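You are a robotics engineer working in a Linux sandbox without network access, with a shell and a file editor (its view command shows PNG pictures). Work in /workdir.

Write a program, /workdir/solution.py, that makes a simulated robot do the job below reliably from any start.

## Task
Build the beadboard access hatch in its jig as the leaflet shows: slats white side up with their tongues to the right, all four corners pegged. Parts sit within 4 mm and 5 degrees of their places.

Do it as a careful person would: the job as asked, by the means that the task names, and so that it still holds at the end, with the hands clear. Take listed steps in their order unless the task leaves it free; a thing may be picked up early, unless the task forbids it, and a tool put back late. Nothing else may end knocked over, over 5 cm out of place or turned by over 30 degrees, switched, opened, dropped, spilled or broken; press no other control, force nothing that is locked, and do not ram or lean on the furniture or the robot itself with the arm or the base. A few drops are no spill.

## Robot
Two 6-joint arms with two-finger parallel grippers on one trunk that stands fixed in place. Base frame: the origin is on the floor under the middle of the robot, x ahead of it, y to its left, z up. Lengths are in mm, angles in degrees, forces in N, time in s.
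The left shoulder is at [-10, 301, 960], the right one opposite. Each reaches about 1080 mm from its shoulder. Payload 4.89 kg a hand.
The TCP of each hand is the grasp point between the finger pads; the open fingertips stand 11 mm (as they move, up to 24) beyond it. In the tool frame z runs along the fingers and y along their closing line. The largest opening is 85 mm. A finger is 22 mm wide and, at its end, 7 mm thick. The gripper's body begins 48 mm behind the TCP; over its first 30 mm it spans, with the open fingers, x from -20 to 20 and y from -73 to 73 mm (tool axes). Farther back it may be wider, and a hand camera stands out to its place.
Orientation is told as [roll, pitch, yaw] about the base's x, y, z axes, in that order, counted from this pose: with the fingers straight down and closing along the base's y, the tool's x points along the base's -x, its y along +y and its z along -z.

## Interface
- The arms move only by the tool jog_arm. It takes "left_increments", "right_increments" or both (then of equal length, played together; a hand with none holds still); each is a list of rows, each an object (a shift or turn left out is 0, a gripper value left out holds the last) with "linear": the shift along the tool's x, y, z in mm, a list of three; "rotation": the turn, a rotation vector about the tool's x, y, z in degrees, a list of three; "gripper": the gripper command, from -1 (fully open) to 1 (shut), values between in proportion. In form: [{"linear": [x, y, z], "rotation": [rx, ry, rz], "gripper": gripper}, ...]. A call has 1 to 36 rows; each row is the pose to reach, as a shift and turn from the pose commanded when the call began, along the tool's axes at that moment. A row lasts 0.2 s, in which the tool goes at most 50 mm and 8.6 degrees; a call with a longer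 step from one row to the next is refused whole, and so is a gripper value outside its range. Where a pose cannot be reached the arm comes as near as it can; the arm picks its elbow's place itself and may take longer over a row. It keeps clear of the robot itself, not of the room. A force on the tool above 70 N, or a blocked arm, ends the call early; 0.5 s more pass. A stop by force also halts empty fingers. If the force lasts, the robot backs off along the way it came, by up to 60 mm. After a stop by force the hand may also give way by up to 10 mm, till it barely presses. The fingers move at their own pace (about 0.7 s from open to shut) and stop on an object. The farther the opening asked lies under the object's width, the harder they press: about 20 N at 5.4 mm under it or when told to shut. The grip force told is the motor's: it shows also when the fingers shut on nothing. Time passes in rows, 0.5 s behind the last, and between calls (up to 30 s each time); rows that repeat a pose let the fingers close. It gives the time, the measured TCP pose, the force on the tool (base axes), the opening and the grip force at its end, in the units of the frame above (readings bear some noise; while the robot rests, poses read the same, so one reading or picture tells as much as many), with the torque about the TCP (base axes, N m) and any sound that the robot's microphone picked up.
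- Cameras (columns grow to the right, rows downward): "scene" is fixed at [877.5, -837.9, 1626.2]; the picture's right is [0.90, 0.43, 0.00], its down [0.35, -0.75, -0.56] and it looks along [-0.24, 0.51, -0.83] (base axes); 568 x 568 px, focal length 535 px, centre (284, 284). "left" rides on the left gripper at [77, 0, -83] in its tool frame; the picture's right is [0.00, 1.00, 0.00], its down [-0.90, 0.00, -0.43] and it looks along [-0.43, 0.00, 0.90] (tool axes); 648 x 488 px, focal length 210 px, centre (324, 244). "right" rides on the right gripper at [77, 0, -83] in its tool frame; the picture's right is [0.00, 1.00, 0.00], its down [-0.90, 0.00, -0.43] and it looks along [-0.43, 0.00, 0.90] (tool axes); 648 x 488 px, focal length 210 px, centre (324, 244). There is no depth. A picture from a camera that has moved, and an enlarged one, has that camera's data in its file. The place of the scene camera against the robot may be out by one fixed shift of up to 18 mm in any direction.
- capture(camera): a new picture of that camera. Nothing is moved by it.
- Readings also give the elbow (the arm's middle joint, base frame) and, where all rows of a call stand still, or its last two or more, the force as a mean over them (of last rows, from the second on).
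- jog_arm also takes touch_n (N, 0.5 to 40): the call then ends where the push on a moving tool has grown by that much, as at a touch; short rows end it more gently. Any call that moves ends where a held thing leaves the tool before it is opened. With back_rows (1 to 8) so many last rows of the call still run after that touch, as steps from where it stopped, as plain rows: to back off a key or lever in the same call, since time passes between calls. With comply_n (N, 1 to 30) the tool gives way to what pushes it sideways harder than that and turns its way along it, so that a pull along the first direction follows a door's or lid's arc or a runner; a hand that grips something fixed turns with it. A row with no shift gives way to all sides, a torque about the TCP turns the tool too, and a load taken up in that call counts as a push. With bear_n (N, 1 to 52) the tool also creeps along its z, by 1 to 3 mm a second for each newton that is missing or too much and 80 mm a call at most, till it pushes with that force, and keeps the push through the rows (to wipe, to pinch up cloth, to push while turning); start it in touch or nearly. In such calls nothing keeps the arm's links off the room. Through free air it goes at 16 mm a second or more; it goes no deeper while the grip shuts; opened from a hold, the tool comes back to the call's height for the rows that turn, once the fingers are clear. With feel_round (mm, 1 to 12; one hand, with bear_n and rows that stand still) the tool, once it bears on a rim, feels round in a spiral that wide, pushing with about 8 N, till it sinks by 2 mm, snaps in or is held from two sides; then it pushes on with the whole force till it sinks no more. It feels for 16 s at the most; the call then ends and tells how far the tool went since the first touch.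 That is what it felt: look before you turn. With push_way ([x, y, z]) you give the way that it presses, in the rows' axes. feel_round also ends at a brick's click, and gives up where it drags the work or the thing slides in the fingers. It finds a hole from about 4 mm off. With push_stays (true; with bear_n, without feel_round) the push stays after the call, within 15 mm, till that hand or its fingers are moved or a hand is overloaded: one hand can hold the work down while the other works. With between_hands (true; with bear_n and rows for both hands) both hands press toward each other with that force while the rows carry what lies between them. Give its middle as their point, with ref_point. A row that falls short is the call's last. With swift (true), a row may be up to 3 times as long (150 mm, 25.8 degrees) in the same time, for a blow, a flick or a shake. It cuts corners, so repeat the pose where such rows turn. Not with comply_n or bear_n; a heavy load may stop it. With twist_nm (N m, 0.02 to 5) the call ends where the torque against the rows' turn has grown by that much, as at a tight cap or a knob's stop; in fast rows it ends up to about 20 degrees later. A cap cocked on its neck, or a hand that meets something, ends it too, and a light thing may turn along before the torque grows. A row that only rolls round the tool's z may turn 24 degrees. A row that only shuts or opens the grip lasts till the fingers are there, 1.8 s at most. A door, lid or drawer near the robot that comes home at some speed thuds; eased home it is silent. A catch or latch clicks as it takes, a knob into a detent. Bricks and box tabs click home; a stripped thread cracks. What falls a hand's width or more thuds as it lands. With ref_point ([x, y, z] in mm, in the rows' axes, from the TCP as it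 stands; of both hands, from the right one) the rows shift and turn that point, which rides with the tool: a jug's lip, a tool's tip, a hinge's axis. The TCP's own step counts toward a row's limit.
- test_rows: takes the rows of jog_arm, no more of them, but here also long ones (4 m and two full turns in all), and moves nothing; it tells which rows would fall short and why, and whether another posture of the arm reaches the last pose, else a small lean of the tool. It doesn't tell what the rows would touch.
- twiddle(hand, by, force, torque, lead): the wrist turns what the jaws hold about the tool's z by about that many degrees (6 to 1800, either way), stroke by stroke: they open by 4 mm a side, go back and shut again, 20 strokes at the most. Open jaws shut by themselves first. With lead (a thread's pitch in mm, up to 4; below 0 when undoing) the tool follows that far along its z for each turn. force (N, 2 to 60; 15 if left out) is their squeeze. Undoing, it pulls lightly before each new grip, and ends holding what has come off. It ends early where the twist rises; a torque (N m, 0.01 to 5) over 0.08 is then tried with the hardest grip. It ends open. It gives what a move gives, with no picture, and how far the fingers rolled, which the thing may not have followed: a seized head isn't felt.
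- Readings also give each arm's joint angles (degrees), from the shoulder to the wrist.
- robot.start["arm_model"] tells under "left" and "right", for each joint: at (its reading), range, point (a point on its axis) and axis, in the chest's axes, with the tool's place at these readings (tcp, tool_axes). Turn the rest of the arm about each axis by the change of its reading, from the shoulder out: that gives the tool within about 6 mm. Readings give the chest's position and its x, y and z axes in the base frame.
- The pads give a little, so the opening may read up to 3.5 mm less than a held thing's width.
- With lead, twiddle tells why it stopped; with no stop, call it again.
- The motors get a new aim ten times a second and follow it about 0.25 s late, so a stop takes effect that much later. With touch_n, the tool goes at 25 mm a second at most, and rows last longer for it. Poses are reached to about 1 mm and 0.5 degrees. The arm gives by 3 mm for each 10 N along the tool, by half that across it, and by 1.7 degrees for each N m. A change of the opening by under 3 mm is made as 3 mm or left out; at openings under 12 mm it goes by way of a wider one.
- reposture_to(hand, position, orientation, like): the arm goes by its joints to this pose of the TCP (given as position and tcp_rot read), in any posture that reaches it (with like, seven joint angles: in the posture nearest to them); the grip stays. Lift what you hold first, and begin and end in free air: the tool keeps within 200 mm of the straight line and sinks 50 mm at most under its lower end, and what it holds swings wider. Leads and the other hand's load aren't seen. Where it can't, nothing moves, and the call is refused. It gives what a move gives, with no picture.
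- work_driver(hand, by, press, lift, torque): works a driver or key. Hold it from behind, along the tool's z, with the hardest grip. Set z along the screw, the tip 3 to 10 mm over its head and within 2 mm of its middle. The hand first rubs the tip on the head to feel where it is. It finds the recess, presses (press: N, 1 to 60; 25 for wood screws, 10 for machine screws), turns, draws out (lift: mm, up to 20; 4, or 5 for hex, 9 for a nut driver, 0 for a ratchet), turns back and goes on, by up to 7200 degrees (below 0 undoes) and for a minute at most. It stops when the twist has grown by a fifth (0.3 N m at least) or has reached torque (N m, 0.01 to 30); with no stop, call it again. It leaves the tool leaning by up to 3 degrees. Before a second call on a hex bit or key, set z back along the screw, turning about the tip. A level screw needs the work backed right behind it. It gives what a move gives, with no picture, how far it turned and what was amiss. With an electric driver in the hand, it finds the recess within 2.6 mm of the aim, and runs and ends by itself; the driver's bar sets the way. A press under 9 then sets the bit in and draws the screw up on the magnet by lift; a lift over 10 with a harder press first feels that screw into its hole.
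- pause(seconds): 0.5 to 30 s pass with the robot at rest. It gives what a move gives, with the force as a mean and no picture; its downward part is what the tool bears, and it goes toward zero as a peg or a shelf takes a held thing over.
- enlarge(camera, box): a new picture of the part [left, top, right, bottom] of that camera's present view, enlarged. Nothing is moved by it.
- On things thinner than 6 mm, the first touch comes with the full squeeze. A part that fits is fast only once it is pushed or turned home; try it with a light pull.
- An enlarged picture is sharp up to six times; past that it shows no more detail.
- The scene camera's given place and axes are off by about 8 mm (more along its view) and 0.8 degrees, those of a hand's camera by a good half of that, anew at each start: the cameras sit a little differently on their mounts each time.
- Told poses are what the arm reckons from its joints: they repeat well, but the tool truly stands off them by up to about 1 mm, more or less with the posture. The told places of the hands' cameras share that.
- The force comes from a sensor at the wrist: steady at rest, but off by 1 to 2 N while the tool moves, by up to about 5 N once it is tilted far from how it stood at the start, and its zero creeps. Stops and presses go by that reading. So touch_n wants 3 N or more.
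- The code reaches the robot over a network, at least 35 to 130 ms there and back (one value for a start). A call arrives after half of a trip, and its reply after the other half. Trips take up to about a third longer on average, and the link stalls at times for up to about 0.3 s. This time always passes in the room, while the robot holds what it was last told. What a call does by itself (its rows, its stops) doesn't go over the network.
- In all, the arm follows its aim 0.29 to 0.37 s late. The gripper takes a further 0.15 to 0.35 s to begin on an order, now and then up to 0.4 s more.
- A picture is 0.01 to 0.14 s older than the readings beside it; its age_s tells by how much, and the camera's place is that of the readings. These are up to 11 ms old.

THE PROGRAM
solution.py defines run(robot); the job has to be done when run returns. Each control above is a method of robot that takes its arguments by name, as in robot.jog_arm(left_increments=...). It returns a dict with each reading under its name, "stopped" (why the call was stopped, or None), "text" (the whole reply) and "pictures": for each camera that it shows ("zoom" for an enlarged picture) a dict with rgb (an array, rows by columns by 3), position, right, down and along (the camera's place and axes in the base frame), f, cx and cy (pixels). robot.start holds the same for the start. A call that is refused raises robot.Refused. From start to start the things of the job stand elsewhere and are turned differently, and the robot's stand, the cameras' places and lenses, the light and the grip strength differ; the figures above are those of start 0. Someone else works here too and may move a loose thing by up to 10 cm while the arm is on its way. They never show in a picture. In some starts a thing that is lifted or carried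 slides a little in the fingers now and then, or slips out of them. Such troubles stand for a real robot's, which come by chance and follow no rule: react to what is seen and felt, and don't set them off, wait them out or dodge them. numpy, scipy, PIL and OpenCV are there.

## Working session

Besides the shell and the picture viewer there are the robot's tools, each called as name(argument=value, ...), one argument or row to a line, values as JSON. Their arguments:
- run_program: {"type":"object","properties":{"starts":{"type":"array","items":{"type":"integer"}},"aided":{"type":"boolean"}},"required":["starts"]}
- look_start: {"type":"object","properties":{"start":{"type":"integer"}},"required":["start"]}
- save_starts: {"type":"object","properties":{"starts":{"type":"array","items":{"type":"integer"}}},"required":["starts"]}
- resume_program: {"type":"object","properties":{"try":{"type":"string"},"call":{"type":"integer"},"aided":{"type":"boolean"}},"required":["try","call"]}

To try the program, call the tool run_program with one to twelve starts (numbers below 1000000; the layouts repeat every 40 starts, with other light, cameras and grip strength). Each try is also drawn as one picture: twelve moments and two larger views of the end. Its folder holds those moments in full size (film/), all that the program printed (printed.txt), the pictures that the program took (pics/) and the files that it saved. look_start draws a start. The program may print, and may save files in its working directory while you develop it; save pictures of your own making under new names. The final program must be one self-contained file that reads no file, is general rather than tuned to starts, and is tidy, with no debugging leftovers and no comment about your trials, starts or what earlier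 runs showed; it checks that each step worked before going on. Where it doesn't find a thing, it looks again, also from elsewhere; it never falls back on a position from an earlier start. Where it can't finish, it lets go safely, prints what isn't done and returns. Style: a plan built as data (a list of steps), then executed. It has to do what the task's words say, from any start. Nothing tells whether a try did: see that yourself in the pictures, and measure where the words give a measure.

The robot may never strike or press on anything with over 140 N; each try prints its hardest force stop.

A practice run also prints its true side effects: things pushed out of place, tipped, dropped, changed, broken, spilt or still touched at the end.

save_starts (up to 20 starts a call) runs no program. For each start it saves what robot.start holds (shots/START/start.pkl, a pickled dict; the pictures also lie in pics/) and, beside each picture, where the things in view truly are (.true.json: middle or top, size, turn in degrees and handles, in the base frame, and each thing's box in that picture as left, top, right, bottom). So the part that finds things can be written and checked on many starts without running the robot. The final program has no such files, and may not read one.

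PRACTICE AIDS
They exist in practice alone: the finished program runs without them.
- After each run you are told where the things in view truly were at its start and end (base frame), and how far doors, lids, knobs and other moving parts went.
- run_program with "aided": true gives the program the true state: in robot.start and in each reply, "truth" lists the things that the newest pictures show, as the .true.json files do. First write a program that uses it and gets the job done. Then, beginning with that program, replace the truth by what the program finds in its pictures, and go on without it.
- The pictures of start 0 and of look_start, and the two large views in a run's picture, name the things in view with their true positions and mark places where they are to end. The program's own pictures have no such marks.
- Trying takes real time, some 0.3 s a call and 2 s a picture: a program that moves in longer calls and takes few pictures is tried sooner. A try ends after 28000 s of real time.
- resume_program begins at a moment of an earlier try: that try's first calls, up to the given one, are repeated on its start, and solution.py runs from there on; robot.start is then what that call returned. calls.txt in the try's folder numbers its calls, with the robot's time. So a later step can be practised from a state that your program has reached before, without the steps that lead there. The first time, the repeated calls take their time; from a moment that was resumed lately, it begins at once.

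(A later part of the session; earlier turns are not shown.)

run_program(
  starts=[120,122,123,124,126,127,129,131,132,134,135,136],
)

```text
start 120: the program ran to its end; ended at 622 s after 312 calls; force stops 0; side effects: none; picture: runs/017_start120/film.png
truly, at the start (base frame, mm): grooved stile middle [387.0, -114.0, 752.0], turned 38.0 degrees; tenoned rail middle [544.0, -37.0, 752.0], turned -46.0 degrees; grooved stile middle [483.0, -82.0, 752.0], turned 51.0 degrees; tenoned rail middle [628.0, -6.0, 752.0], turned -44.0 degrees; beadboard slat middle [877.0, -572.0, 755.0], turned 45.0 degrees; button peg middle [613.0, -281.0, 757.0], turned 121.0 degrees; beadboard slat middle [931.0, -518.0, 755.0], turned 45.0 degrees; button peg middle [598.0, -361.0, 757.0], turned 171.0 degrees; beadboard slat middle [986.0, -464.0, 755.0], turned 45.0 degrees; button peg middle [679.0, -455.0, 757.0], turned 125.0 degrees; beadboard slat middle [1040.0, -409.0, 755.0], turned 45.0 degrees; button peg middle [729.0, -488.0, 757.0], turned 149.0 degrees; leaflet middle [925.0, 18.0, 873.0], turned -52.0 degrees
truly, at the end (base frame, mm): grooved stile middle [684.0, -160.0, 764.0], turned -45.0 degrees; tenoned rail middle [695.0, -295.0, 764.0], turned -45.0 degrees; grooved stile middle [829.0, -305.0, 764.0], turned 135.0 degrees; tenoned rail middle [819.0, -171.0, 764.0], turned 135.0 degrees; beadboard slat middle [711.0, -187.0, 764.0], turned -45.0 degrees; button peg middle [626.0, -232.0, 770.0], turned 123.0 degrees; beadboard slat middle [741.0, -217.0, 764.0], turned -45.0 degrees; button peg middle [887.0, -234.0, 770.0], turned 171.0 degrees; beadboard slat middle [770.0, -248.0, 764.0], turned -45.0 degrees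; button peg middle [755.0, -102.0, 770.0], turned 124.0 degrees; beadboard slat middle [800.0, -277.0, 764.0], turned -45.0 degrees; button peg middle [758.0, -363.0, 770.0], turned 147.0 degrees; leaflet middle [925.0, 18.0, 873.0], turned -52.0 degrees

start 122: the program ran to its end; ended at 707 s after 373 calls; force stops 0; side effects: none; picture: runs/017_start122/film.png
truly, at the start (base frame, mm): grooved stile middle [407.0, -55.0, 752.0], turned 42.0 degrees; tenoned rail middle [565.0, 37.0, 752.0], turned -44.0 degrees; grooved stile middle [481.0, -14.0, 752.0], turned 45.0 degrees; tenoned rail middle [590.0, 136.0, 752.0], turned 143.0 degrees; beadboard slat middle [783.0, -458.0, 751.0], turned 38.0 degrees; button peg middle [595.0, -247.0, 762.0], turned -45.0 degrees; beadboard slat middle [931.0, -447.0, 755.0], turned 45.0 degrees; button peg middle [634.0, -255.0, 757.0], turned 71.0 degrees; beadboard slat middle [986.0, -393.0, 755.0], turned 45.0 degrees; button peg middle [537.0, -253.0, 757.0], turned 14.0 degrees; beadboard slat middle [1077.0, -303.0, 751.0], turned 44.0 degrees; button peg middle [583.0, -297.0, 757.0], turned -33.0 degrees; leaflet middle [865.0, 75.0, 873.0], turned -45.0 degrees
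truly, at the end (base frame, mm): grooved stile middle [684.0, -90.0, 764.0], turned -45.0 degrees; tenoned rail middle [694.0, -224.0, 764.0], turned -45.0 degrees; grooved stile middle [829.0, -235.0, 764.0], turned 135.0 degrees; tenoned rail middle [819.0, -101.0, 764.0], turned 135.0 degrees; beadboard slat middle [712.0, -116.0, 764.0], turned -45.0 degrees; button peg middle [626.0, -162.0, 770.0], turned -44.0 degrees; beadboard slat middle [741.0, -146.0, 764.0], turned -45.0 degrees; button peg middle [755.0, -32.0, 770.0], turned 66.0 degrees; beadboard slat middle [771.0, -176.0, 764.0], turned -45.0 degrees; button peg middle [758.0, -293.0, 770.0], turned 10.0 degrees; beadboard slat middle [801.0, -206.0, 764.0], turned -45.0 degrees; button peg middle [888.0, -164.0, 770.0], turned -33.0 degrees; leaflet middle [870.0, 80.0, 873.0], turned -43.0 degrees
Trouble with 'slide the second slat into the grooves': the slat is not where it was seen
Trouble with 'slide the third slat into the grooves': the slat is not where it was seen
Trouble with 'slide the third slat into the grooves': the slat is not where it was seen
Trouble with 'slide the fourth slat into the grooves': the slat is not where it was seen
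Trouble with 'slide the fourth slat into the grooves': the slat is not where it was seen

start 123: the program ran to its end; ended at 1622 s after 812 calls; force stops 0; side effects: none; picture: runs/017_start123/film.png
truly, at the start (base frame, mm): grooved stile middle [389.0, 27.0, 752.0], turned -137.0 degrees; tenoned rail middle [558.0, 114.0, 752.0], turned -43.0 degrees; grooved stile middle [535.0, -20.0, 752.0], turned 43.0 degrees; tenoned rail middle [634.0, 189.0, 752.0], turned -45.0 degrees; beadboard slat middle [857.0, -425.0, 753.0], turned 40.0 degrees; button peg middle [565.0, -177.0, 757.0], turned 142.0 degrees; beadboard slat middle [967.0, -412.0, 755.0], turned 45.0 degrees; button peg middle [656.0, -237.0, 762.0], turned -45.0 degrees; beadboard slat middle [1021.0, -357.0, 755.0], turned 45.0 degrees; button peg middle [757.0, -369.0, 757.0], turned 39.0 degrees; beadboard slat middle [1076.0, -303.0, 755.0], turned 45.0 degrees; button peg middle [786.0, -327.0, 757.0], turned -127.0 degrees; leaflet middle [911.0, 161.0, 873.0], turned -53.0 degrees
truly, at the end (base frame, mm): grooved stile middle [697.0, -34.0, 774.0], turned -45.0 degrees; tenoned rail middle [709.0, -173.0, 774.0], turned -45.0 degrees; grooved stile middle [862.0, -201.0, 764.0], turned 136.0 degrees; tenoned rail middle [851.0, -63.0, 764.0], turned 134.0 degrees; beadboard slat middle [730.0, -68.0, 769.0], turned -46.0 degrees; button peg middle [565.0, -177.0, 757.0], turned 142.0 degrees; beadboard slat middle [764.0, -99.0, 768.0], turned -45.0 degrees; button peg middle [788.0, 6.0, 769.0], turned -47.0 degrees; beadboard slat middle [794.0, -130.0, 768.0], turned -45.0 degrees; button peg middle [757.0, -369.0, 757.0], turned 39.0 degrees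; beadboard slat middle [825.0, -161.0, 768.0], turned -46.0 degrees; button peg middle [919.0, -129.0, 785.0], turned -119.0 degrees; leaflet middle [911.0, 161.0, 873.0], turned -53.0 degrees; finished sample shelf middle [1245.0, -226.0, 792.0], turned 135.0 degrees; short top rail middle [1223.0, 156.0, 747.0], turned 135.0 degrees
Trouble with 'slide the third slat into the grooves': the hand was stopped on its way: stopped in row 4 (right hand): the held thing left the tool; the commanded pose is now the measured one
Trouble with 'slide the right stile onto the tenons': the stile does not go onto the tenons
Trouble with 'slide the right stile onto the tenons': the stile does not go onto the tenons
Trouble with 'peg the far right corner': the peg does not go home
Trouble with 'peg the far right corner': the peg does not go home
Trouble with 'peg the far right corner': the peg does not go home
Trouble with 'peg the far right corner': the peg does not go home
Trouble with 'peg the far right corner': the peg does not go home
Trouble with 'peg the far right corner': the peg does not go home
Trouble with 'peg the far right corner': the peg does not go home
Trouble with 'peg the far right corner': the peg does not go home
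Not done: peg the far right corner; peg the near left corner; peg the near right corner; look the hatch over

start 124: the program ran to its end; ended at 724 s after 371 calls; force stops 0; side effects: none; picture: runs/017_start124/film.png
truly, at the start (base frame, mm): grooved stile middle [457.0, -170.0, 752.0], turned 45.0 degrees; tenoned rail middle [575.0, -51.0, 752.0], turned -47.0 degrees; grooved stile middle [484.0, -76.0, 752.0], turned 40.0 degrees; tenoned rail middle [573.0, 71.0, 752.0], turned 132.0 degrees; beadboard slat middle [877.0, -572.0, 755.0], turned 45.0 degrees; button peg middle [618.0, -410.0, 757.0], turned -129.0 degrees; beadboard slat middle [931.0, -518.0, 755.0], turned 45.0 degrees; button peg middle [567.0, -294.0, 757.0], turned 118.0 degrees; beadboard slat middle [986.0, -464.0, 755.0], turned 45.0 degrees; button peg middle [560.0, -339.0, 757.0], turned -131.0 degrees; beadboard slat middle [1040.0, -409.0, 755.0], turned 45.0 degrees; button peg middle [668.0, -334.0, 757.0], turned -127.0 degrees; leaflet middle [875.0, 64.0, 873.0], turned -38.0 degrees
truly, at the end (base frame, mm): grooved stile middle [684.0, -161.0, 764.0], turned -45.0 degrees; tenoned rail middle [694.0, -295.0, 764.0], turned -45.0 degrees; grooved stile middle [828.0, -306.0, 764.0], turned 135.0 degrees; tenoned rail middle [818.0, -171.0, 764.0], turned 135.0 degrees; beadboard slat middle [741.0, -218.0, 764.0], turned -45.0 degrees; button peg middle [755.0, -103.0, 770.0], turned -122.0 degrees; beadboard slat middle [711.0, -188.0, 764.0], turned -45.0 degrees; button peg middle [757.0, -364.0, 770.0], turned 121.0 degrees; beadboard slat middle [771.0, -247.0, 764.0], turned -45.0 degrees; button peg middle [626.0, -232.0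, 770.0], turned -127.0 degrees; beadboard slat middle [801.0, -277.0, 764.0], turned -45.0 degrees; button peg middle [886.0, -235.0, 770.0], turned -124.0 degrees; leaflet middle [875.0, 64.0, 873.0], turned -38.0 degrees
Trouble with 'slide the near rail into the left stile': the rail is not where it was seen
Trouble with 'slide the first slat into the grooves': the hand was stopped on its way: stopped in row 9 (right hand): the held thing left the tool; the commanded pose is now the measured one
Trouble with 'slide the first slat into the grooves': the slat does not go down into the jig

start 126: the program ran to its end; ended at 656 s after 321 calls; force stops 0; side effects: none; picture: runs/017_start126/film.png
truly, at the start (base frame, mm): grooved stile middle [433.0, -10.0, 752.0], turned 39.0 degrees; tenoned rail middle [571.0, 76.0, 752.0], turned -45.0 degrees; grooved stile middle [540.0, 0.0, 752.0], turned 41.0 degrees; tenoned rail middle [664.0, 113.0, 752.0], turned -62.0 degrees; beadboard slat middle [912.0, -466.0, 755.0], turned 45.0 degrees; button peg middle [688.0, -224.0, 757.0], turned -56.0 degrees; beadboard slat middle [960.0, -418.0, 755.0], turned 47.0 degrees; button peg middle [681.0, -307.0, 747.0], turned 111.0 degrees; beadboard slat middle [1021.0, -357.0, 755.0], turned 45.0 degrees; button peg middle [833.0, -392.0, 757.0], turned -177.0 degrees; beadboard slat middle [1076.0, -303.0, 755.0], turned 45.0 degrees; button peg middle [801.0, -323.0, 753.0], turned -77.0 degrees; leaflet middle [921.0, 147.0, 873.0], turned -48.0 degrees
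truly, at the end (base frame, mm): grooved stile middle [719.0, -55.0, 764.0], turned -45.0 degrees; tenoned rail middle [730.0, -189.0, 764.0], turned -45.0 degrees; grooved stile middle [864.0, -200.0, 764.0], turned 135.0 degrees; tenoned rail middle [854.0, -65.0, 764.0], turned 135.0 degrees; beadboard slat middle [747.0, -81.0, 764.0], turned -45.0 degrees; button peg middle [922.0, -128.0, 770.0], turned -56.0 degrees; beadboard slat middle [777.0, -111.0, 764.0], turned -45.0 degrees; button peg middle [791.0, 3.0, 770.0], turned -87.0 degrees; beadboard slat middle [806.0, -141.0, 764.0], turned -45.0 degrees; button peg middle [793.0, -258.0, 770.0], turned -177.0 degrees; beadboard slat middle [836.0, -171.0, 764.0], turned -45.0 degrees; button peg middle [661.0, -126.0, 770.0], turned -83.0 degrees; leaflet middle [921.0, 147.0, 873.0], turned -48.0 degrees
Trouble with 'slide the third slat into the grooves': the slat is not where it was seen

start 127: the program ran to its end; ended at 651 s after 343 calls; force stops 0; side effects: none; picture: runs/017_start127/film.png
truly, at the start (base frame, mm): grooved stile middle [466.0, -99.0, 752.0], turned -137.0 degrees; tenoned rail middle [613.0, -21.0, 752.0], turned 132.0 degrees; grooved stile middle [545.0, -73.0, 752.0], turned 43.0 degrees; tenoned rail middle [611.0, 105.0, 752.0], turned -45.0 degrees; beadboard slat middle [852.0, -514.0, 754.0], turned 55.0 degrees; button peg middle [612.0, -299.0, 757.0], turned 67.0 degrees; beadboard slat middle [967.0, -483.0, 755.0], turned 45.0 degrees; button peg middle [664.0, -288.0, 757.0], turned 70.0 degrees; beadboard slat middle [1021.0, -428.0, 755.0], turned 45.0 degrees; button peg middle [769.0, -373.0, 757.0], turned -176.0 degrees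; beadboard slat middle [1076.0, -374.0, 755.0], turned 45.0 degrees; button peg middle [856.0, -413.0, 757.0], turned 59.0 degrees; leaflet middle [874.0, 99.0, 873.0], turned -53.0 degrees
truly, at the end (base frame, mm): grooved stile middle [719.0, -125.0, 764.0], turned -45.0 degrees; tenoned rail middle [730.0, -260.0, 764.0], turned -45.0 degrees; grooved stile middle [864.0, -271.0, 764.0], turned 135.0 degrees; tenoned rail middle [854.0, -136.0, 764.0], turned 135.0 degrees; beadboard slat middle [747.0, -152.0, 764.0], turned -45.0 degrees; button peg middle [661.0, -197.0, 770.0], turned 63.0 degrees; beadboard slat middle [777.0, -182.0, 764.0], turned -45.0 degrees; button peg middle [922.0, -199.0, 770.0], turned 60.0 degrees; beadboard slat middle [807.0, -212.0, 764.0], turned -45.0 degrees; button peg middle [791.0, -67.0, 770.0], turned -171.0 degrees; beadboard slat middle [836.0, -242.0, 764.0], turned -45.0 degrees; button peg middle [792.0, -329.0, 770.0], turned 56.0 degrees; leaflet middle [874.0, 99.0, 873.0], turned -53.0 degrees
Trouble with 'slide the right stile onto the tenons': the stile is not where it was seen

start 129: the program ran to its end; ended at 622 s after 318 calls; force stops 0; side effects: none; picture: runs/017_start129/film.png
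truly, at the start (base frame, mm): grooved stile middle [345.0, -7.0, 752.0], turned 49.0 degrees; tenoned rail middle [557.0, 32.0, 752.0], turned -49.0 degrees; grooved stile middle [475.0, 6.0, 752.0], turned 42.0 degrees; tenoned rail middle [589.0, 152.0, 752.0], turned -58.0 degrees; beadboard slat middle [877.0, -502.0, 755.0], turned 45.0 degrees; button peg middle [585.0, -179.0, 757.0], turned -65.0 degrees; beadboard slat middle [931.0, -447.0, 755.0], turned 45.0 degrees; button peg middle [637.0, -234.0, 757.0], turned 30.0 degrees; beadboard slat middle [986.0, -393.0, 755.0], turned 45.0 degrees; button peg middle [738.0, -434.0, 757.0], turned -89.0 degrees; beadboard slat middle [1040.0, -339.0, 755.0], turned 45.0 degrees; button peg middle [684.0, -370.0, 757.0], turned -67.0 degrees; leaflet middle [905.0, 103.0, 873.0], turned -38.0 degrees
truly, at the end (base frame, mm): grooved stile middle [684.0, -90.0, 764.0], turned -45.0 degrees; tenoned rail middle [694.0, -225.0, 764.0], turned -45.0 degrees; grooved stile middle [828.0, -236.0, 764.0], turned 135.0 degrees; tenoned rail middle [818.0, -101.0, 764.0], turned 135.0 degrees; beadboard slat middle [711.0, -117.0, 764.0], turned -45.0 degrees; button peg middle [757.0, -294.0, 770.0], turned -62.0 degrees; beadboard slat middle [741.0, -146.0, 764.0], turned -45.0 degrees; button peg middle [886.0, -164.0, 770.0], turned 33.0 degrees; beadboard slat middle [771.0, -176.0, 764.0], turned -45.0 degrees; button peg middle [625.0, -162.0, 770.0], turned -87.0 degrees; beadboard slat middle [801.0, -207.0, 764.0], turned -45.0 degrees; button peg middle [755.0, -32.0, 770.0], turned -103.0 degrees; leaflet middle [905.0, 103.0, 873.0], turned -38.0 degrees

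start 131: the program ran to its end; ended at 317 s after 144 calls; force stops 0; side effects: none; picture: runs/017_start131/film.png
truly, at the start (base frame, mm): grooved stile middle [408.0, -44.0, 752.0], turned 41.0 degrees; tenoned rail middle [541.0, 28.0, 752.0], turned -44.0 degrees; grooved stile middle [493.0, -18.0, 752.0], turned 46.0 degrees; tenoned rail middle [623.0, 90.0, 752.0], turned 132.0 degrees; beadboard slat middle [828.0, -470.0, 754.0], turned 45.0 degrees; button peg middle [595.0, -247.0, 762.0], turned -45.0 degrees; beadboard slat middle [931.0, -447.0, 755.0], turned 45.0 degrees; button peg middle [525.0, -213.0, 757.0], turned -125.0 degrees; beadboard slat middle [986.0, -393.0, 755.0], turned 45.0 degrees; button peg middle [614.0, -313.0, 757.0], turned -147.0 degrees; beadboard slat middle [1040.0, -338.0, 755.0], turned 45.0 degrees; button peg middle [734.0, -334.0, 757.0], turned -114.0 degrees; leaflet middle [875.0, 133.0, 873.0], turned -39.0 degrees
truly, at the end (base frame, mm): grooved stile middle [684.0, -91.0, 764.0], turned -46.0 degrees; tenoned rail middle [695.0, -225.0, 764.0], turned -45.0 degrees; grooved stile middle [493.0, -18.0, 752.0], turned 46.0 degrees; tenoned rail middle [665.0, 50.0, 765.0], turned 133.0 degrees; beadboard slat middle [828.0, -470.0, 754.0], turned 45.0 degrees; button peg middle [595.0, -247.0, 762.0], turned -45.0 degrees; beadboard slat middle [931.0, -447.0, 755.0], turned 45.0 degrees; button peg middle [525.0, -213.0, 757.0], turned -125.0 degrees; beadboard slat middle [986.0, -393.0, 755.0], turned 45.0 degrees; button peg middle [614.0, -313.0, 757.0], turned -147.0 degrees; beadboard slat middle [1040.0, -338.0, 755.0], turned 45.0 degrees; button peg middle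 [734.0, -334.0, 757.0], turned -114.0 degrees; leaflet middle [875.0, 133.0, 873.0], turned -39.0 degrees
Trouble with 'slide the near rail into the left stile': the rail is not where it was seen
Trouble with 'slide the far rail into the left stile': the hand was stopped on its way: stopped in row 5 (right hand): the held thing left the tool; the commanded pose is now the measured one
Trouble with 'slide the far rail into the left stile': the rail is not where it was seen
Trouble with 'slide the far rail into the left stile': the rail is not where it was seen
Trouble with 'slide the far rail into the left stile': the rail is not where it was seen
Trouble with 'slide the far rail into the left stile': the rail is not where it was seen
Trouble with 'slide the far rail into the left stile': the rail is not where it was seen
Trouble with 'slide the far rail into the left stile': the rail is not where it was seen
Trouble with 'slide the far rail into the left stile': the rail is not where it was seen
Not done: slide the far rail into the left stile; slide the first slat into the grooves; slide the second slat into the grooves; slide the third slat into the grooves; slide the fourth slat into the grooves; slide the right stile onto the tenons; peg the far left corner; peg the far right corner; peg the near left corner; peg the near right corner; look the hatch over

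start 132: the program ran to its end; ended at 667 s after 317 calls; force stops 0; side effects: none; picture: runs/017_start132/film.png
truly, at the start (base frame, mm): grooved stile middle [431.0, -86.0, 752.0], turned 43.0 degrees; tenoned rail middle [573.0, 5.0, 752.0], turned -43.0 degrees; grooved stile middle [543.0, -58.0, 752.0], turned 45.0 degrees; tenoned rail middle [628.0, 89.0, 752.0], turned -47.0 degrees; beadboard slat middle [912.0, -537.0, 755.0], turned 45.0 degrees; button peg middle [627.0, -245.0, 757.0], turned 161.0 degrees; beadboard slat middle [967.0, -483.0, 755.0], turned 45.0 degrees; button peg middle [571.0, -170.0, 757.0], turned -67.0 degrees; beadboard slat middle [1021.0, -428.0, 755.0], turned 45.0 degrees; button peg middle [783.0, -485.0, 757.0], turned 106.0 degrees; beadboard slat middle [1076.0, -374.0, 755.0], turned 45.0 degrees; button peg middle [674.0, -400.0, 757.0], turned 7.0 degrees; leaflet middle [912.0, 96.0, 873.0], turned -40.0 degrees
truly, at the end (base frame, mm): grooved stile middle [719.0, -126.0, 764.0], turned -45.0 degrees; tenoned rail middle [730.0, -260.0, 764.0], turned -45.0 degrees; grooved stile middle [864.0, -270.0, 764.0], turned 135.0 degrees; tenoned rail middle [854.0, -136.0, 764.0], turned 135.0 degrees; beadboard slat middle [746.0, -152.0, 764.0], turned -45.0 degrees; button peg middle [922.0, -199.0, 770.0], turned 146.0 degrees; beadboard slat middle [776.0, -182.0, 764.0], turned -45.0 degrees; button peg middle [792.0, -328.0, 770.0], turned -63.0 degrees; beadboard slat middle [806.0, -212.0, 764.0], turned -45.0 degrees; button peg middle [661.0, -197.0, 770.0], turned 100.0 degrees; beadboard slat middle [836.0, -242.0, 764.0], turned -45.0 degrees; button peg middle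 [790.0, -67.0, 770.0], turned 10.0 degrees; leaflet middle [912.0, 96.0, 873.0], turned -40.0 degrees

start 134: the program ran to its end; ended at 691 s after 338 calls; force stops 0; side effects: none; picture: runs/017_start134/film.png
truly, at the start (base frame, mm): grooved stile middle [496.0, -125.0, 752.0], turned 41.0 degrees; tenoned rail middle [542.0, 41.0, 752.0], turned -45.0 degrees; grooved stile middle [510.0, -32.0, 752.0], turned 48.0 degrees; tenoned rail middle [619.0, 79.0, 752.0], turned -39.0 degrees; beadboard slat middle [811.0, -490.0, 751.0], turned 45.0 degrees; button peg middle [631.0, -283.0, 762.0], turned -45.0 degrees; beadboard slat middle [967.0, -483.0, 755.0], turned 45.0 degrees; button peg middle [645.0, -349.0, 757.0], turned -157.0 degrees; beadboard slat middle [1021.0, -428.0, 755.0], turned 45.0 degrees; button peg middle [741.0, -365.0, 757.0], turned 142.0 degrees; beadboard slat middle [1076.0, -374.0, 755.0], turned 45.0 degrees; button peg middle [694.0, -290.0, 757.0], turned 136.0 degrees; leaflet middle [918.0, 42.0, 873.0], turned -39.0 degrees
truly, at the end (base frame, mm): grooved stile middle [719.0, -125.0, 764.0], turned -45.0 degrees; tenoned rail middle [730.0, -260.0, 764.0], turned -45.0 degrees; grooved stile middle [864.0, -270.0, 764.0], turned 135.0 degrees; tenoned rail middle [854.0, -135.0, 764.0], turned 135.0 degrees; beadboard slat middle [747.0, -152.0, 764.0], turned -45.0 degrees; button peg middle [793.0, -328.0, 770.0], turned -45.0 degrees; beadboard slat middle [777.0, -181.0, 764.0], turned -45.0 degrees; button peg middle [922.0, -198.0, 770.0], turned -156.0 degrees; beadboard slat middle [807.0, -211.0, 764.0], turned -45.0 degrees; button peg middle [791.0, -67.0, 770.0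], turned 171.0 degrees; beadboard slat middle [836.0, -242.0, 764.0], turned -45.0 degrees; button peg middle [661.0, -196.0, 770.0], turned 139.0 degrees; leaflet middle [918.0, 42.0, 873.0], turned -39.0 degrees
Trouble with 'slide the first slat into the grooves': the fingers did not get the slat

start 135: the program ran to its end; ended at 692 s after 340 calls; force stops 0; side effects: none; picture: runs/017_start135/film.png
truly, at the start (base frame, mm): grooved stile middle [502.0, -85.0, 752.0], turned 57.0 degrees; tenoned rail middle [571.0, 76.0, 752.0], turned -45.0 degrees; grooved stile middle [522.0, 28.0, 752.0], turned 50.0 degrees; tenoned rail middle [636.0, 140.0, 752.0], turned -34.0 degrees; beadboard slat middle [912.0, -466.0, 755.0], turned 45.0 degrees; button peg middle [694.0, -227.0, 757.0], turned 66.0 degrees; beadboard slat middle [967.0, -412.0, 755.0], turned 45.0 degrees; button peg middle [612.0, -228.0, 757.0], turned 23.0 degrees; beadboard slat middle [1020.0, -358.0, 755.0], turned 47.0 degrees; button peg middle [682.0, -263.0, 762.0], turned -45.0 degrees; beadboard slat middle [1061.0, -236.0, 754.0], turned 42.0 degrees; button peg middle [706.0, -317.0, 757.0], turned -11.0 degrees; leaflet middle [941.0, 99.0, 873.0], turned -51.0 degrees
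truly, at the end (base frame, mm): grooved stile middle [719.0, -55.0, 764.0], turned -45.0 degrees; tenoned rail middle [730.0, -189.0, 764.0], turned -45.0 degrees; grooved stile middle [864.0, -200.0, 764.0], turned 135.0 degrees; tenoned rail middle [854.0, -65.0, 764.0], turned 135.0 degrees; beadboard slat middle [747.0, -81.0, 764.0], turned -45.0 degrees; button peg middle [661.0, -127.0, 770.0], turned 65.0 degrees; beadboard slat middle [776.0, -111.0, 764.0], turned -45.0 degrees; button peg middle [792.0, -258.0, 770.0], turned 25.0 degrees; beadboard slat middle [806.0, -142.0, 764.0], turned -45.0 degrees; button peg middle [922.0, -129.0, 770.0], turned -44.0 degrees; beadboard slat middle [836.0, -171.0, 764.0], turned -45.0 degrees; button peg middle [791.0, 3.0, 770.0], turned -8.0 degrees; leaflet middle [941.0, 99.0, 873.0], turned -51.0 degrees
Trouble with 'slide the second slat into the grooves': the hand was stopped on its way: stopped in row 7 (right hand): the held thing left the tool; the commanded pose is now the measured one

start 136: the program ran to its end; ended at 779 s after 391 calls; force stops 1, the hardest at 126 N; side effects: none; picture: runs/017_start136/film.png
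truly, at the start (base frame, mm): grooved stile middle [458.0, -181.0, 752.0], turned 37.0 degrees; tenoned rail middle [538.0, -22.0, 752.0], turned -39.0 degrees; grooved stile middle [460.0, -55.0, 752.0], turned 47.0 degrees; tenoned rail middle [612.0, 75.0, 752.0], turned -53.0 degrees; beadboard slat middle [877.0, -572.0, 755.0], turned 45.0 degrees; button peg middle [610.0, -372.0, 757.0], turned -48.0 degrees; beadboard slat middle [937.0, -512.0, 755.0], turned 45.0 degrees; button peg middle [655.0, -330.0, 757.0], turned 150.0 degrees; beadboard slat middle [986.0, -464.0, 755.0], turned 45.0 degrees; button peg middle [629.0, -296.0, 757.0], turned -110.0 degrees; beadboard slat middle [992.0, -375.0, 754.0], turned 49.0 degrees; button peg middle [698.0, -382.0, 757.0], turned -115.0 degrees; leaflet middle [854.0, 76.0, 873.0], turned -47.0 degrees
truly, at the end (base frame, mm): grooved stile middle [684.0, -161.0, 764.0], turned -45.0 degrees; tenoned rail middle [694.0, -295.0, 764.0], turned -45.0 degrees; grooved stile middle [829.0, -306.0, 764.0], turned 135.0 degrees; tenoned rail middle [818.0, -171.0, 764.0], turned 135.0 degrees; beadboard slat middle [711.0, -188.0, 764.0], turned -45.0 degrees; button peg middle [626.0, -232.0, 770.0], turned -49.0 degrees; beadboard slat middle [741.0, -217.0, 764.0], turned -45.0 degrees; button peg middle [887.0, -234.0, 770.0], turned 148.0 degrees; beadboard slat middle [771.0, -247.0, 764.0], turned -45.0 degrees; button peg middle [757.0, -364.0, 770.0], turned -109.0 degrees; beadboard slat middle [801.0, -277.0, 764.0], turned -45.0 degrees; button peg middle [755.0, -103.0, 770.0], turned -119.0 degrees; leaflet middle [854.0, 76.0, 873.0], turned -47.0 degrees
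Trouble with 'lay the left stile into the jig': the hand was stopped on its way: stopped in row 14 (right hand): the held thing left the tool; the commanded pose is now the measured one
Trouble with 'lay the left stile into the jig': the hand was stopped on its way: stopped in row 4 (right hand): the held thing left the tool; the commanded pose is now the measured one
Trouble with 'lay the left stile into the jig': the hand was stopped on its way: stopped in row 2 (right hand): the force on the tool passed its limit at 126 N (the readings are from after the stop); the commanded pose is now the measured one
Trouble with 'lay the left stile into the jig': the stile is not where it was seen
```

```bash
cd /workdir; F='\[pic|    shows'; echo 136; awk '/== lay the left/{f=1} /== slide the near/{f=0} f' runs/017_start136/log.txt | grep -Ev "$F" | cut -c1-175 | sed 's/the hand was stopped on its way: stopped//' | head -24; echo 131; awk '/== slide the far/{f=1} f' runs/017_start131/log.txt | grep -v "    shows" | cut -c1-175 | head -20
```

```text
136
== lay the left stile into the jig
  seen -12.00 [('stile', -211.0, -83.0, -11.0, -178, 2), ('stile', -123.0, -173.0, -11.0, 172, 1), ('rail', -179.0, -4.0, -11.0, -174, 0), ('rail', -196.0, 118.0, -12.0, 172, 
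  hover stile [ 0.37  0.37 -0.26 -1.03 -0.2  -0.12] z -11.5 slope 0.3 3.90 (0, 0, 9) [-123.35 -172.71  -11.28   -0.28    2.06  172.39]
  grip 44.80 34.50 [-0.82 -0.02  0.24] [ 0.15 -0.39  0.21 -0.1   0.   -0.01]
  in hand [ 0.11 -0.47 -0.21  0.14 -0.07  0.1 ] 1.00 gap 44.80
  TROUBLE  in row 14 (right hand): the held thing left the tool; the commanded pose is now the measured one [22.57  0.32 68.3 ] 33.20
  seen -12.00 [('stile', -210.0, -83.0, -11.0, -178, 0), ('rail', -178.0, -4.0, -11.0, -174, 0), ('rail', -195.0, 117.0, -12.0, 172, 0)]
  hover stile [ 1.56 -1.1  -0.94 -0.12  0.07 -0.05] z -11.7 slope 0.2 3.90 (0, 0, 9) [-210.09  -82.94  -10.72    0.05   -0.52 -178.08]
  grip 45.20 34.00 [-0.71  0.03  1.74] [-0.52 -0.6  -0.73  0.2  -0.1  -0.02]
  TROUBLE  in row 4 (right hand): the held thing left the tool; the commanded pose is now the measured one [-211.79  -81.31   53.6 ] 33
  seen -12.00 [('stile', -211.0, -82.0, -12.0, -178, 1), ('rail', -179.0, -3.0, -12.0, -174, 1)]
  hover stile [ 0.1   0.16  0.02  0.69  0.21 -0.05] z -11.6 slope 0.1 3.90 (0, 0, 9) [-210.6   -81.61  -11.62   -0.21    0.99 -177.7 ]
  grip 45.20 33.60 [-0.52  0.13  0.12] [ 0.17  0.12 -0.46  0.1   0.1  -0.04]
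  in hand [ 0.12 -0.09 -0.24 -0.02 -0.06  0.05] 0.98 gap 45.20
  in hand [-0.07  0.17 -0.02  0.06  0.24  0.03] 0.87 gap 45.20
  TROUBLE  in row 2 (right hand): the force on the tool passed its limit at 126 N (the readings are from after the stop); the comm [24.
  put down [-210.69  -81.78  -11.47] -8.69
  seen -12.00 [('stile', -212.0, -82.0, -11.0, 2, 1), ('rail', -179.0, -3.0, -12.0, -174, 1)]
  seen -12.00 [('stile', -211.0, -82.0, -11.0, 2, 1), ('rail', -179.0, -3.0, -12.0, -174, 1), ('rail', -195.0, 119.0, -12.0, 172, 1)]
  seen -12.00 [('stile', -212.0, -82.0, -11.0, 2, 1), ('rail', -179.0, -3.0, -12.0, -174, 0)]
  seen -12.00 [('stile', -212.0, -82.0, -11.0, 2, 1), ('rail', -196.0, 119.0, -12.0, 172, 0), ('rail', -180.0, -3.0, -12.0, -174, 1)]
  seen -12.00 [('rail', -178.0, -3.0, -12.0, -174, 1), ('stile', -211.0, -82.0, -12.0, 3, 1), ('stile', 30.0, -13.0, -10.0, 100, 5), ('rail', -195.0, 119.0, -12.0, 172, 1)]
  hover None [ 0.  0. -0.  0. -0.  0.] z -10.0 slope 4.9 -4.13 (0, -15, 9) [ 29.61 -12.7   -9.98  -3.46  -4.37 100.22]
  TROUBLE the stile is not where it was seen [ 31.49 -27.96  74.6 ] 57.20
131
== slide the far rail into the left stile
   [pic 17]
  seen -12.00 [('stile', -163.0, -83.0, -11.0, -179, 2), ('rail', -148.0, 86.0, -12.0, -3, 0)]
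   [pic 18]
  hover rail [ 0.77  0.01 -0.24 -0.48 -0.18 -0.11] z -12.7 slope 0.5 3.90 (0, 0, 9) [-148.25   85.56  -12.43    0.11    0.43   -3.36]
  grip 44.80 36.00 [-0.62 -0.21  0.8 ] [ 0.44 -0.41 -0.42 -0.3   0.1  -0.04]
   [pic 19]
  in hand [ 0.04 -0.63  0.   -0.09  0.04  0.02] 0.92 gap 44.80
  TROUBLE the hand was stopped on its way: stopped in row 5 (right hand): the held thing left the tool; the commanded pose is now the measured one [19.36 86.49 76.49] 33.20
   [pic 20]
  seen -12.00 []
  seen 8.00 [('rail', -72.0, 85.0, 7.0, -2, 3)]
   [pic 21]
  hover None [ 0.  0.  0. -0.  0. -0.] z 6.6 slope 2.8 3.90 (0, 0, 9) [-72.19  85.29   6.62  -0.83  -2.72  -2.04]
  TROUBLE the rail is not where it was seen [-73.77  85.64  93.09] 57.20
   [pic 22]
  seen -12.00 [('stile', -163.0, -84.0, -11.0, -179, 2), ('rail', -89.0, 89.0, -12.0, 0, 1)]
   [pic 23]
  hover None [0. 0. 0. 0. 0. 0.] z -11.7 slope 0.6 3.90 (0, 0, 9) [-88.77  89.31 -11.74   0.17  -0.61  -0.06]
  TROUBLE the rail is not where it was seen [-88.81  89.17  74.89] 57.20
```

```bash
cd /workdir && F='\[pic|    shows'; awk '/== slide the fourth slat/{f=1} /== peg the far right/{f=0} f' runs/017_start123/log.txt | grep -Ev "$F" | cut -c1-150 | awk 'NR<=34 || /TROUBLE|check|seen|hover/'
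```

```text
== slide the fourth slat into the grooves
  seen -2.00 [('slat', 449.0, 75.0, -1.0, -180, 0)]
  drawing 40 0 (0, -180) -1.63 [0.43 1.84 0.4 ]
    pressed -1.73 [-1.2   1.21  3.1 ]
    drawn [  -0.33 -179.41   -2.13] [0.29 3.68 3.5 ] None
  seen -2.00 [('slat', 450.0, -104.0, -1.0, 180, 1)]
  hover slat [-0.65  1.26 -0.62 -0.31  0.85  0.08] z -1.6 slope 0.5 3.90 (0, 0, 9) [ 449.66 -104.31   -0.95    0.52    0.64  179.84]
  grip 47.20 42.80 [-0.3   0.24  0.55] [-0.04  0.16  0.06  0.1   0.    0.2 ]
  in hand [-0.12  0.58 -0.48 -0.17  0.29  0.03] 0.95 gap 47.20
  in hand [ 0.08 -0.39 -0.05 -0.07 -0.05 -0.03] 0.98 gap 47.20
  lowered [-0.02 -0.24 -0.29] 0.14 [0.64 0.78 0.6 ] [-0.08  0.06  0.02]
  level -0.30 -1.20
  slid [-33.4   0.    0. ] False [205.2   -0.85   6.81] 90.24 [0.57 0.14 0.  ] [0.02 0.06 0.  ]
  check [18.69 -0.01  0.  ] 0.18 1.00 0.14818859
  push [216.32  -0.25   9.68] [ 2.33 -0.08  0.4 ] True
  check [ 0.2 -0.   0. ] -0.07 1.00 0.34275663
== slide the right stile onto the tenons
  seen -12.00 [('stile', -132.0, -106.0, -12.0, 178, 2)]
  hover stile [ 0.84 -0.27 -0.1  -1.24  0.04  0.  ] z -11.7 slope 0.5 3.90 (180, 0, 9) [-131.7  -105.52  -11.63   -0.11    2.61  177.6 ]
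  grip 44.80 43.40 [0.6  0.37 1.12] [-0.19  0.02 -0.38  0.2  -0.1  -0.01]
  in hand [ 0.18 -0.26 -0.43  0.17  0.19 -0.07] 1.00 gap 44.80
  in hand [ 0.05  0.06 -0.06 -0.04 -0.04 -0.01] 0.91 gap 44.80
  lowered [ 0.4   0.41 -0.12] -0.06 [ 0.28 -0.43  0.5 ] [ 0.17 -0.    0.01]
  in hand [ 0.03  0.51 -0.11 -0.11  0.07  0.21] 1.00 gap 44.80
  lined [258.41  -0.47  -0.21] -89.75
  slid [-42.   0.   0.] True [241.68  -0.74   0.2 ] -92.15 [ 1.34 -0.78  0.3 ] [ 0.21  0.09 -0.06]
  in hand [-0.19  0.23  0.2   0.45 -0.22 -0.33] 1.00 gap 45.20
  lined [258.98  -1.5    0.69] -91.28
  slid [-42.   0.   0.] True [243.35  -1.85   0.71] -89.29 [ 1.34  0.35 -0.4 ] [-0.06  0.04  0.11]
  in hand [ 0.36 -0.04 -0.09  0.05 -0.1   0.6 ] 0.99 gap 45.20
  lined [259.3   -0.86   2.41] -89.29
  slid [-42.   0.   0.] True [242.06  -0.89   4.03] -87.50 [ 1.41 -0.15 -2.4 ] [0.   0.04 0.13]
  in hand [ 0.1   0.16 -0.07  0.19 -0.06  0.11] 1.00 gap 45.20
  lined [258.92  -0.22   3.54] -87.88
  TROUBLE the stile does not go onto the tenons [255.98   1.75  46.18] 45.20
  seen -12.00 [('stile', -132.0, -104.0, -11.0, -2, 1)]
  hover stile [-0.07 -0.76 -0.34 -1.96 -0.1  -0.01] z -11.3 slope 1.3 3.90 (180, 0, 9) [-132.46 -103.52  -10.94    0.65    0.02   -2.24]
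  TROUBLE the stile does not go onto the tenons [257.17  -4.54  39.58] 44.80
  seen -12.00 [('stile', -132.0, -104.0, -12.0, -2, 0)]
  seen -12.00 [('stile', -131.0, -104.0, -11.0, -2, 0)]
  seen -12.00 [('stile', -132.0, -104.0, -11.0, -2, 1)]
  seen -12.00 [('stile', -132.0, -104.0, -12.0, -2, 0)]
  seen -12.00 [('stile', -131.0, -104.0, -11.0, -2, 1)]
  seen -12.00 []
  seen 8.00 []
  seen 24.00 []
  hover stile [-0.92 -0.41 -0.73 -0.01 -0.23  0.03] z -12.0 slope 0.2 3.90 (180, 0, 9) [-131.45 -104.39  -11.31   -0.14    0.08   -2.27]
  check [-1.    0.13  0.  ] 0.05 0.92 0.44168365
```

```bash
cd /workdir; ls; ls dev dev/src; wc -l dev/src/*
```

```text
dev
pics
runs
shots
solution.py
src
start0
dev:
ba0.py
build.sh
collect.py
data.py
ed.py
env.py
final_head.py
head.py
jigdims.py
l.sh
lay.py
meas.py
mk.py
mont.py
reach.py
show.py
slatdata.py
t1.py
t2.py
t3.py
t4.py
t5.py
t6.py
t_bars.py
t_hover.py
t_surv.py
truth.py
x0.py
x1.py
wc: 'dev/src/*': No such file or directory
```

```bash
cd /workdir; cat dev/src/a_geometry.py dev/src/b_arm.py
```

```text
cat: dev/src/a_geometry.py: No such file or directory
cat: dev/src/b_arm.py: No such file or directory
```

```bash
cd /workdir; cat dev/src/c_view.py dev/src/d_things.py
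```

```text
cat: dev/src/c_view.py: No such file or directory
cat: dev/src/d_things.py: No such file or directory
```

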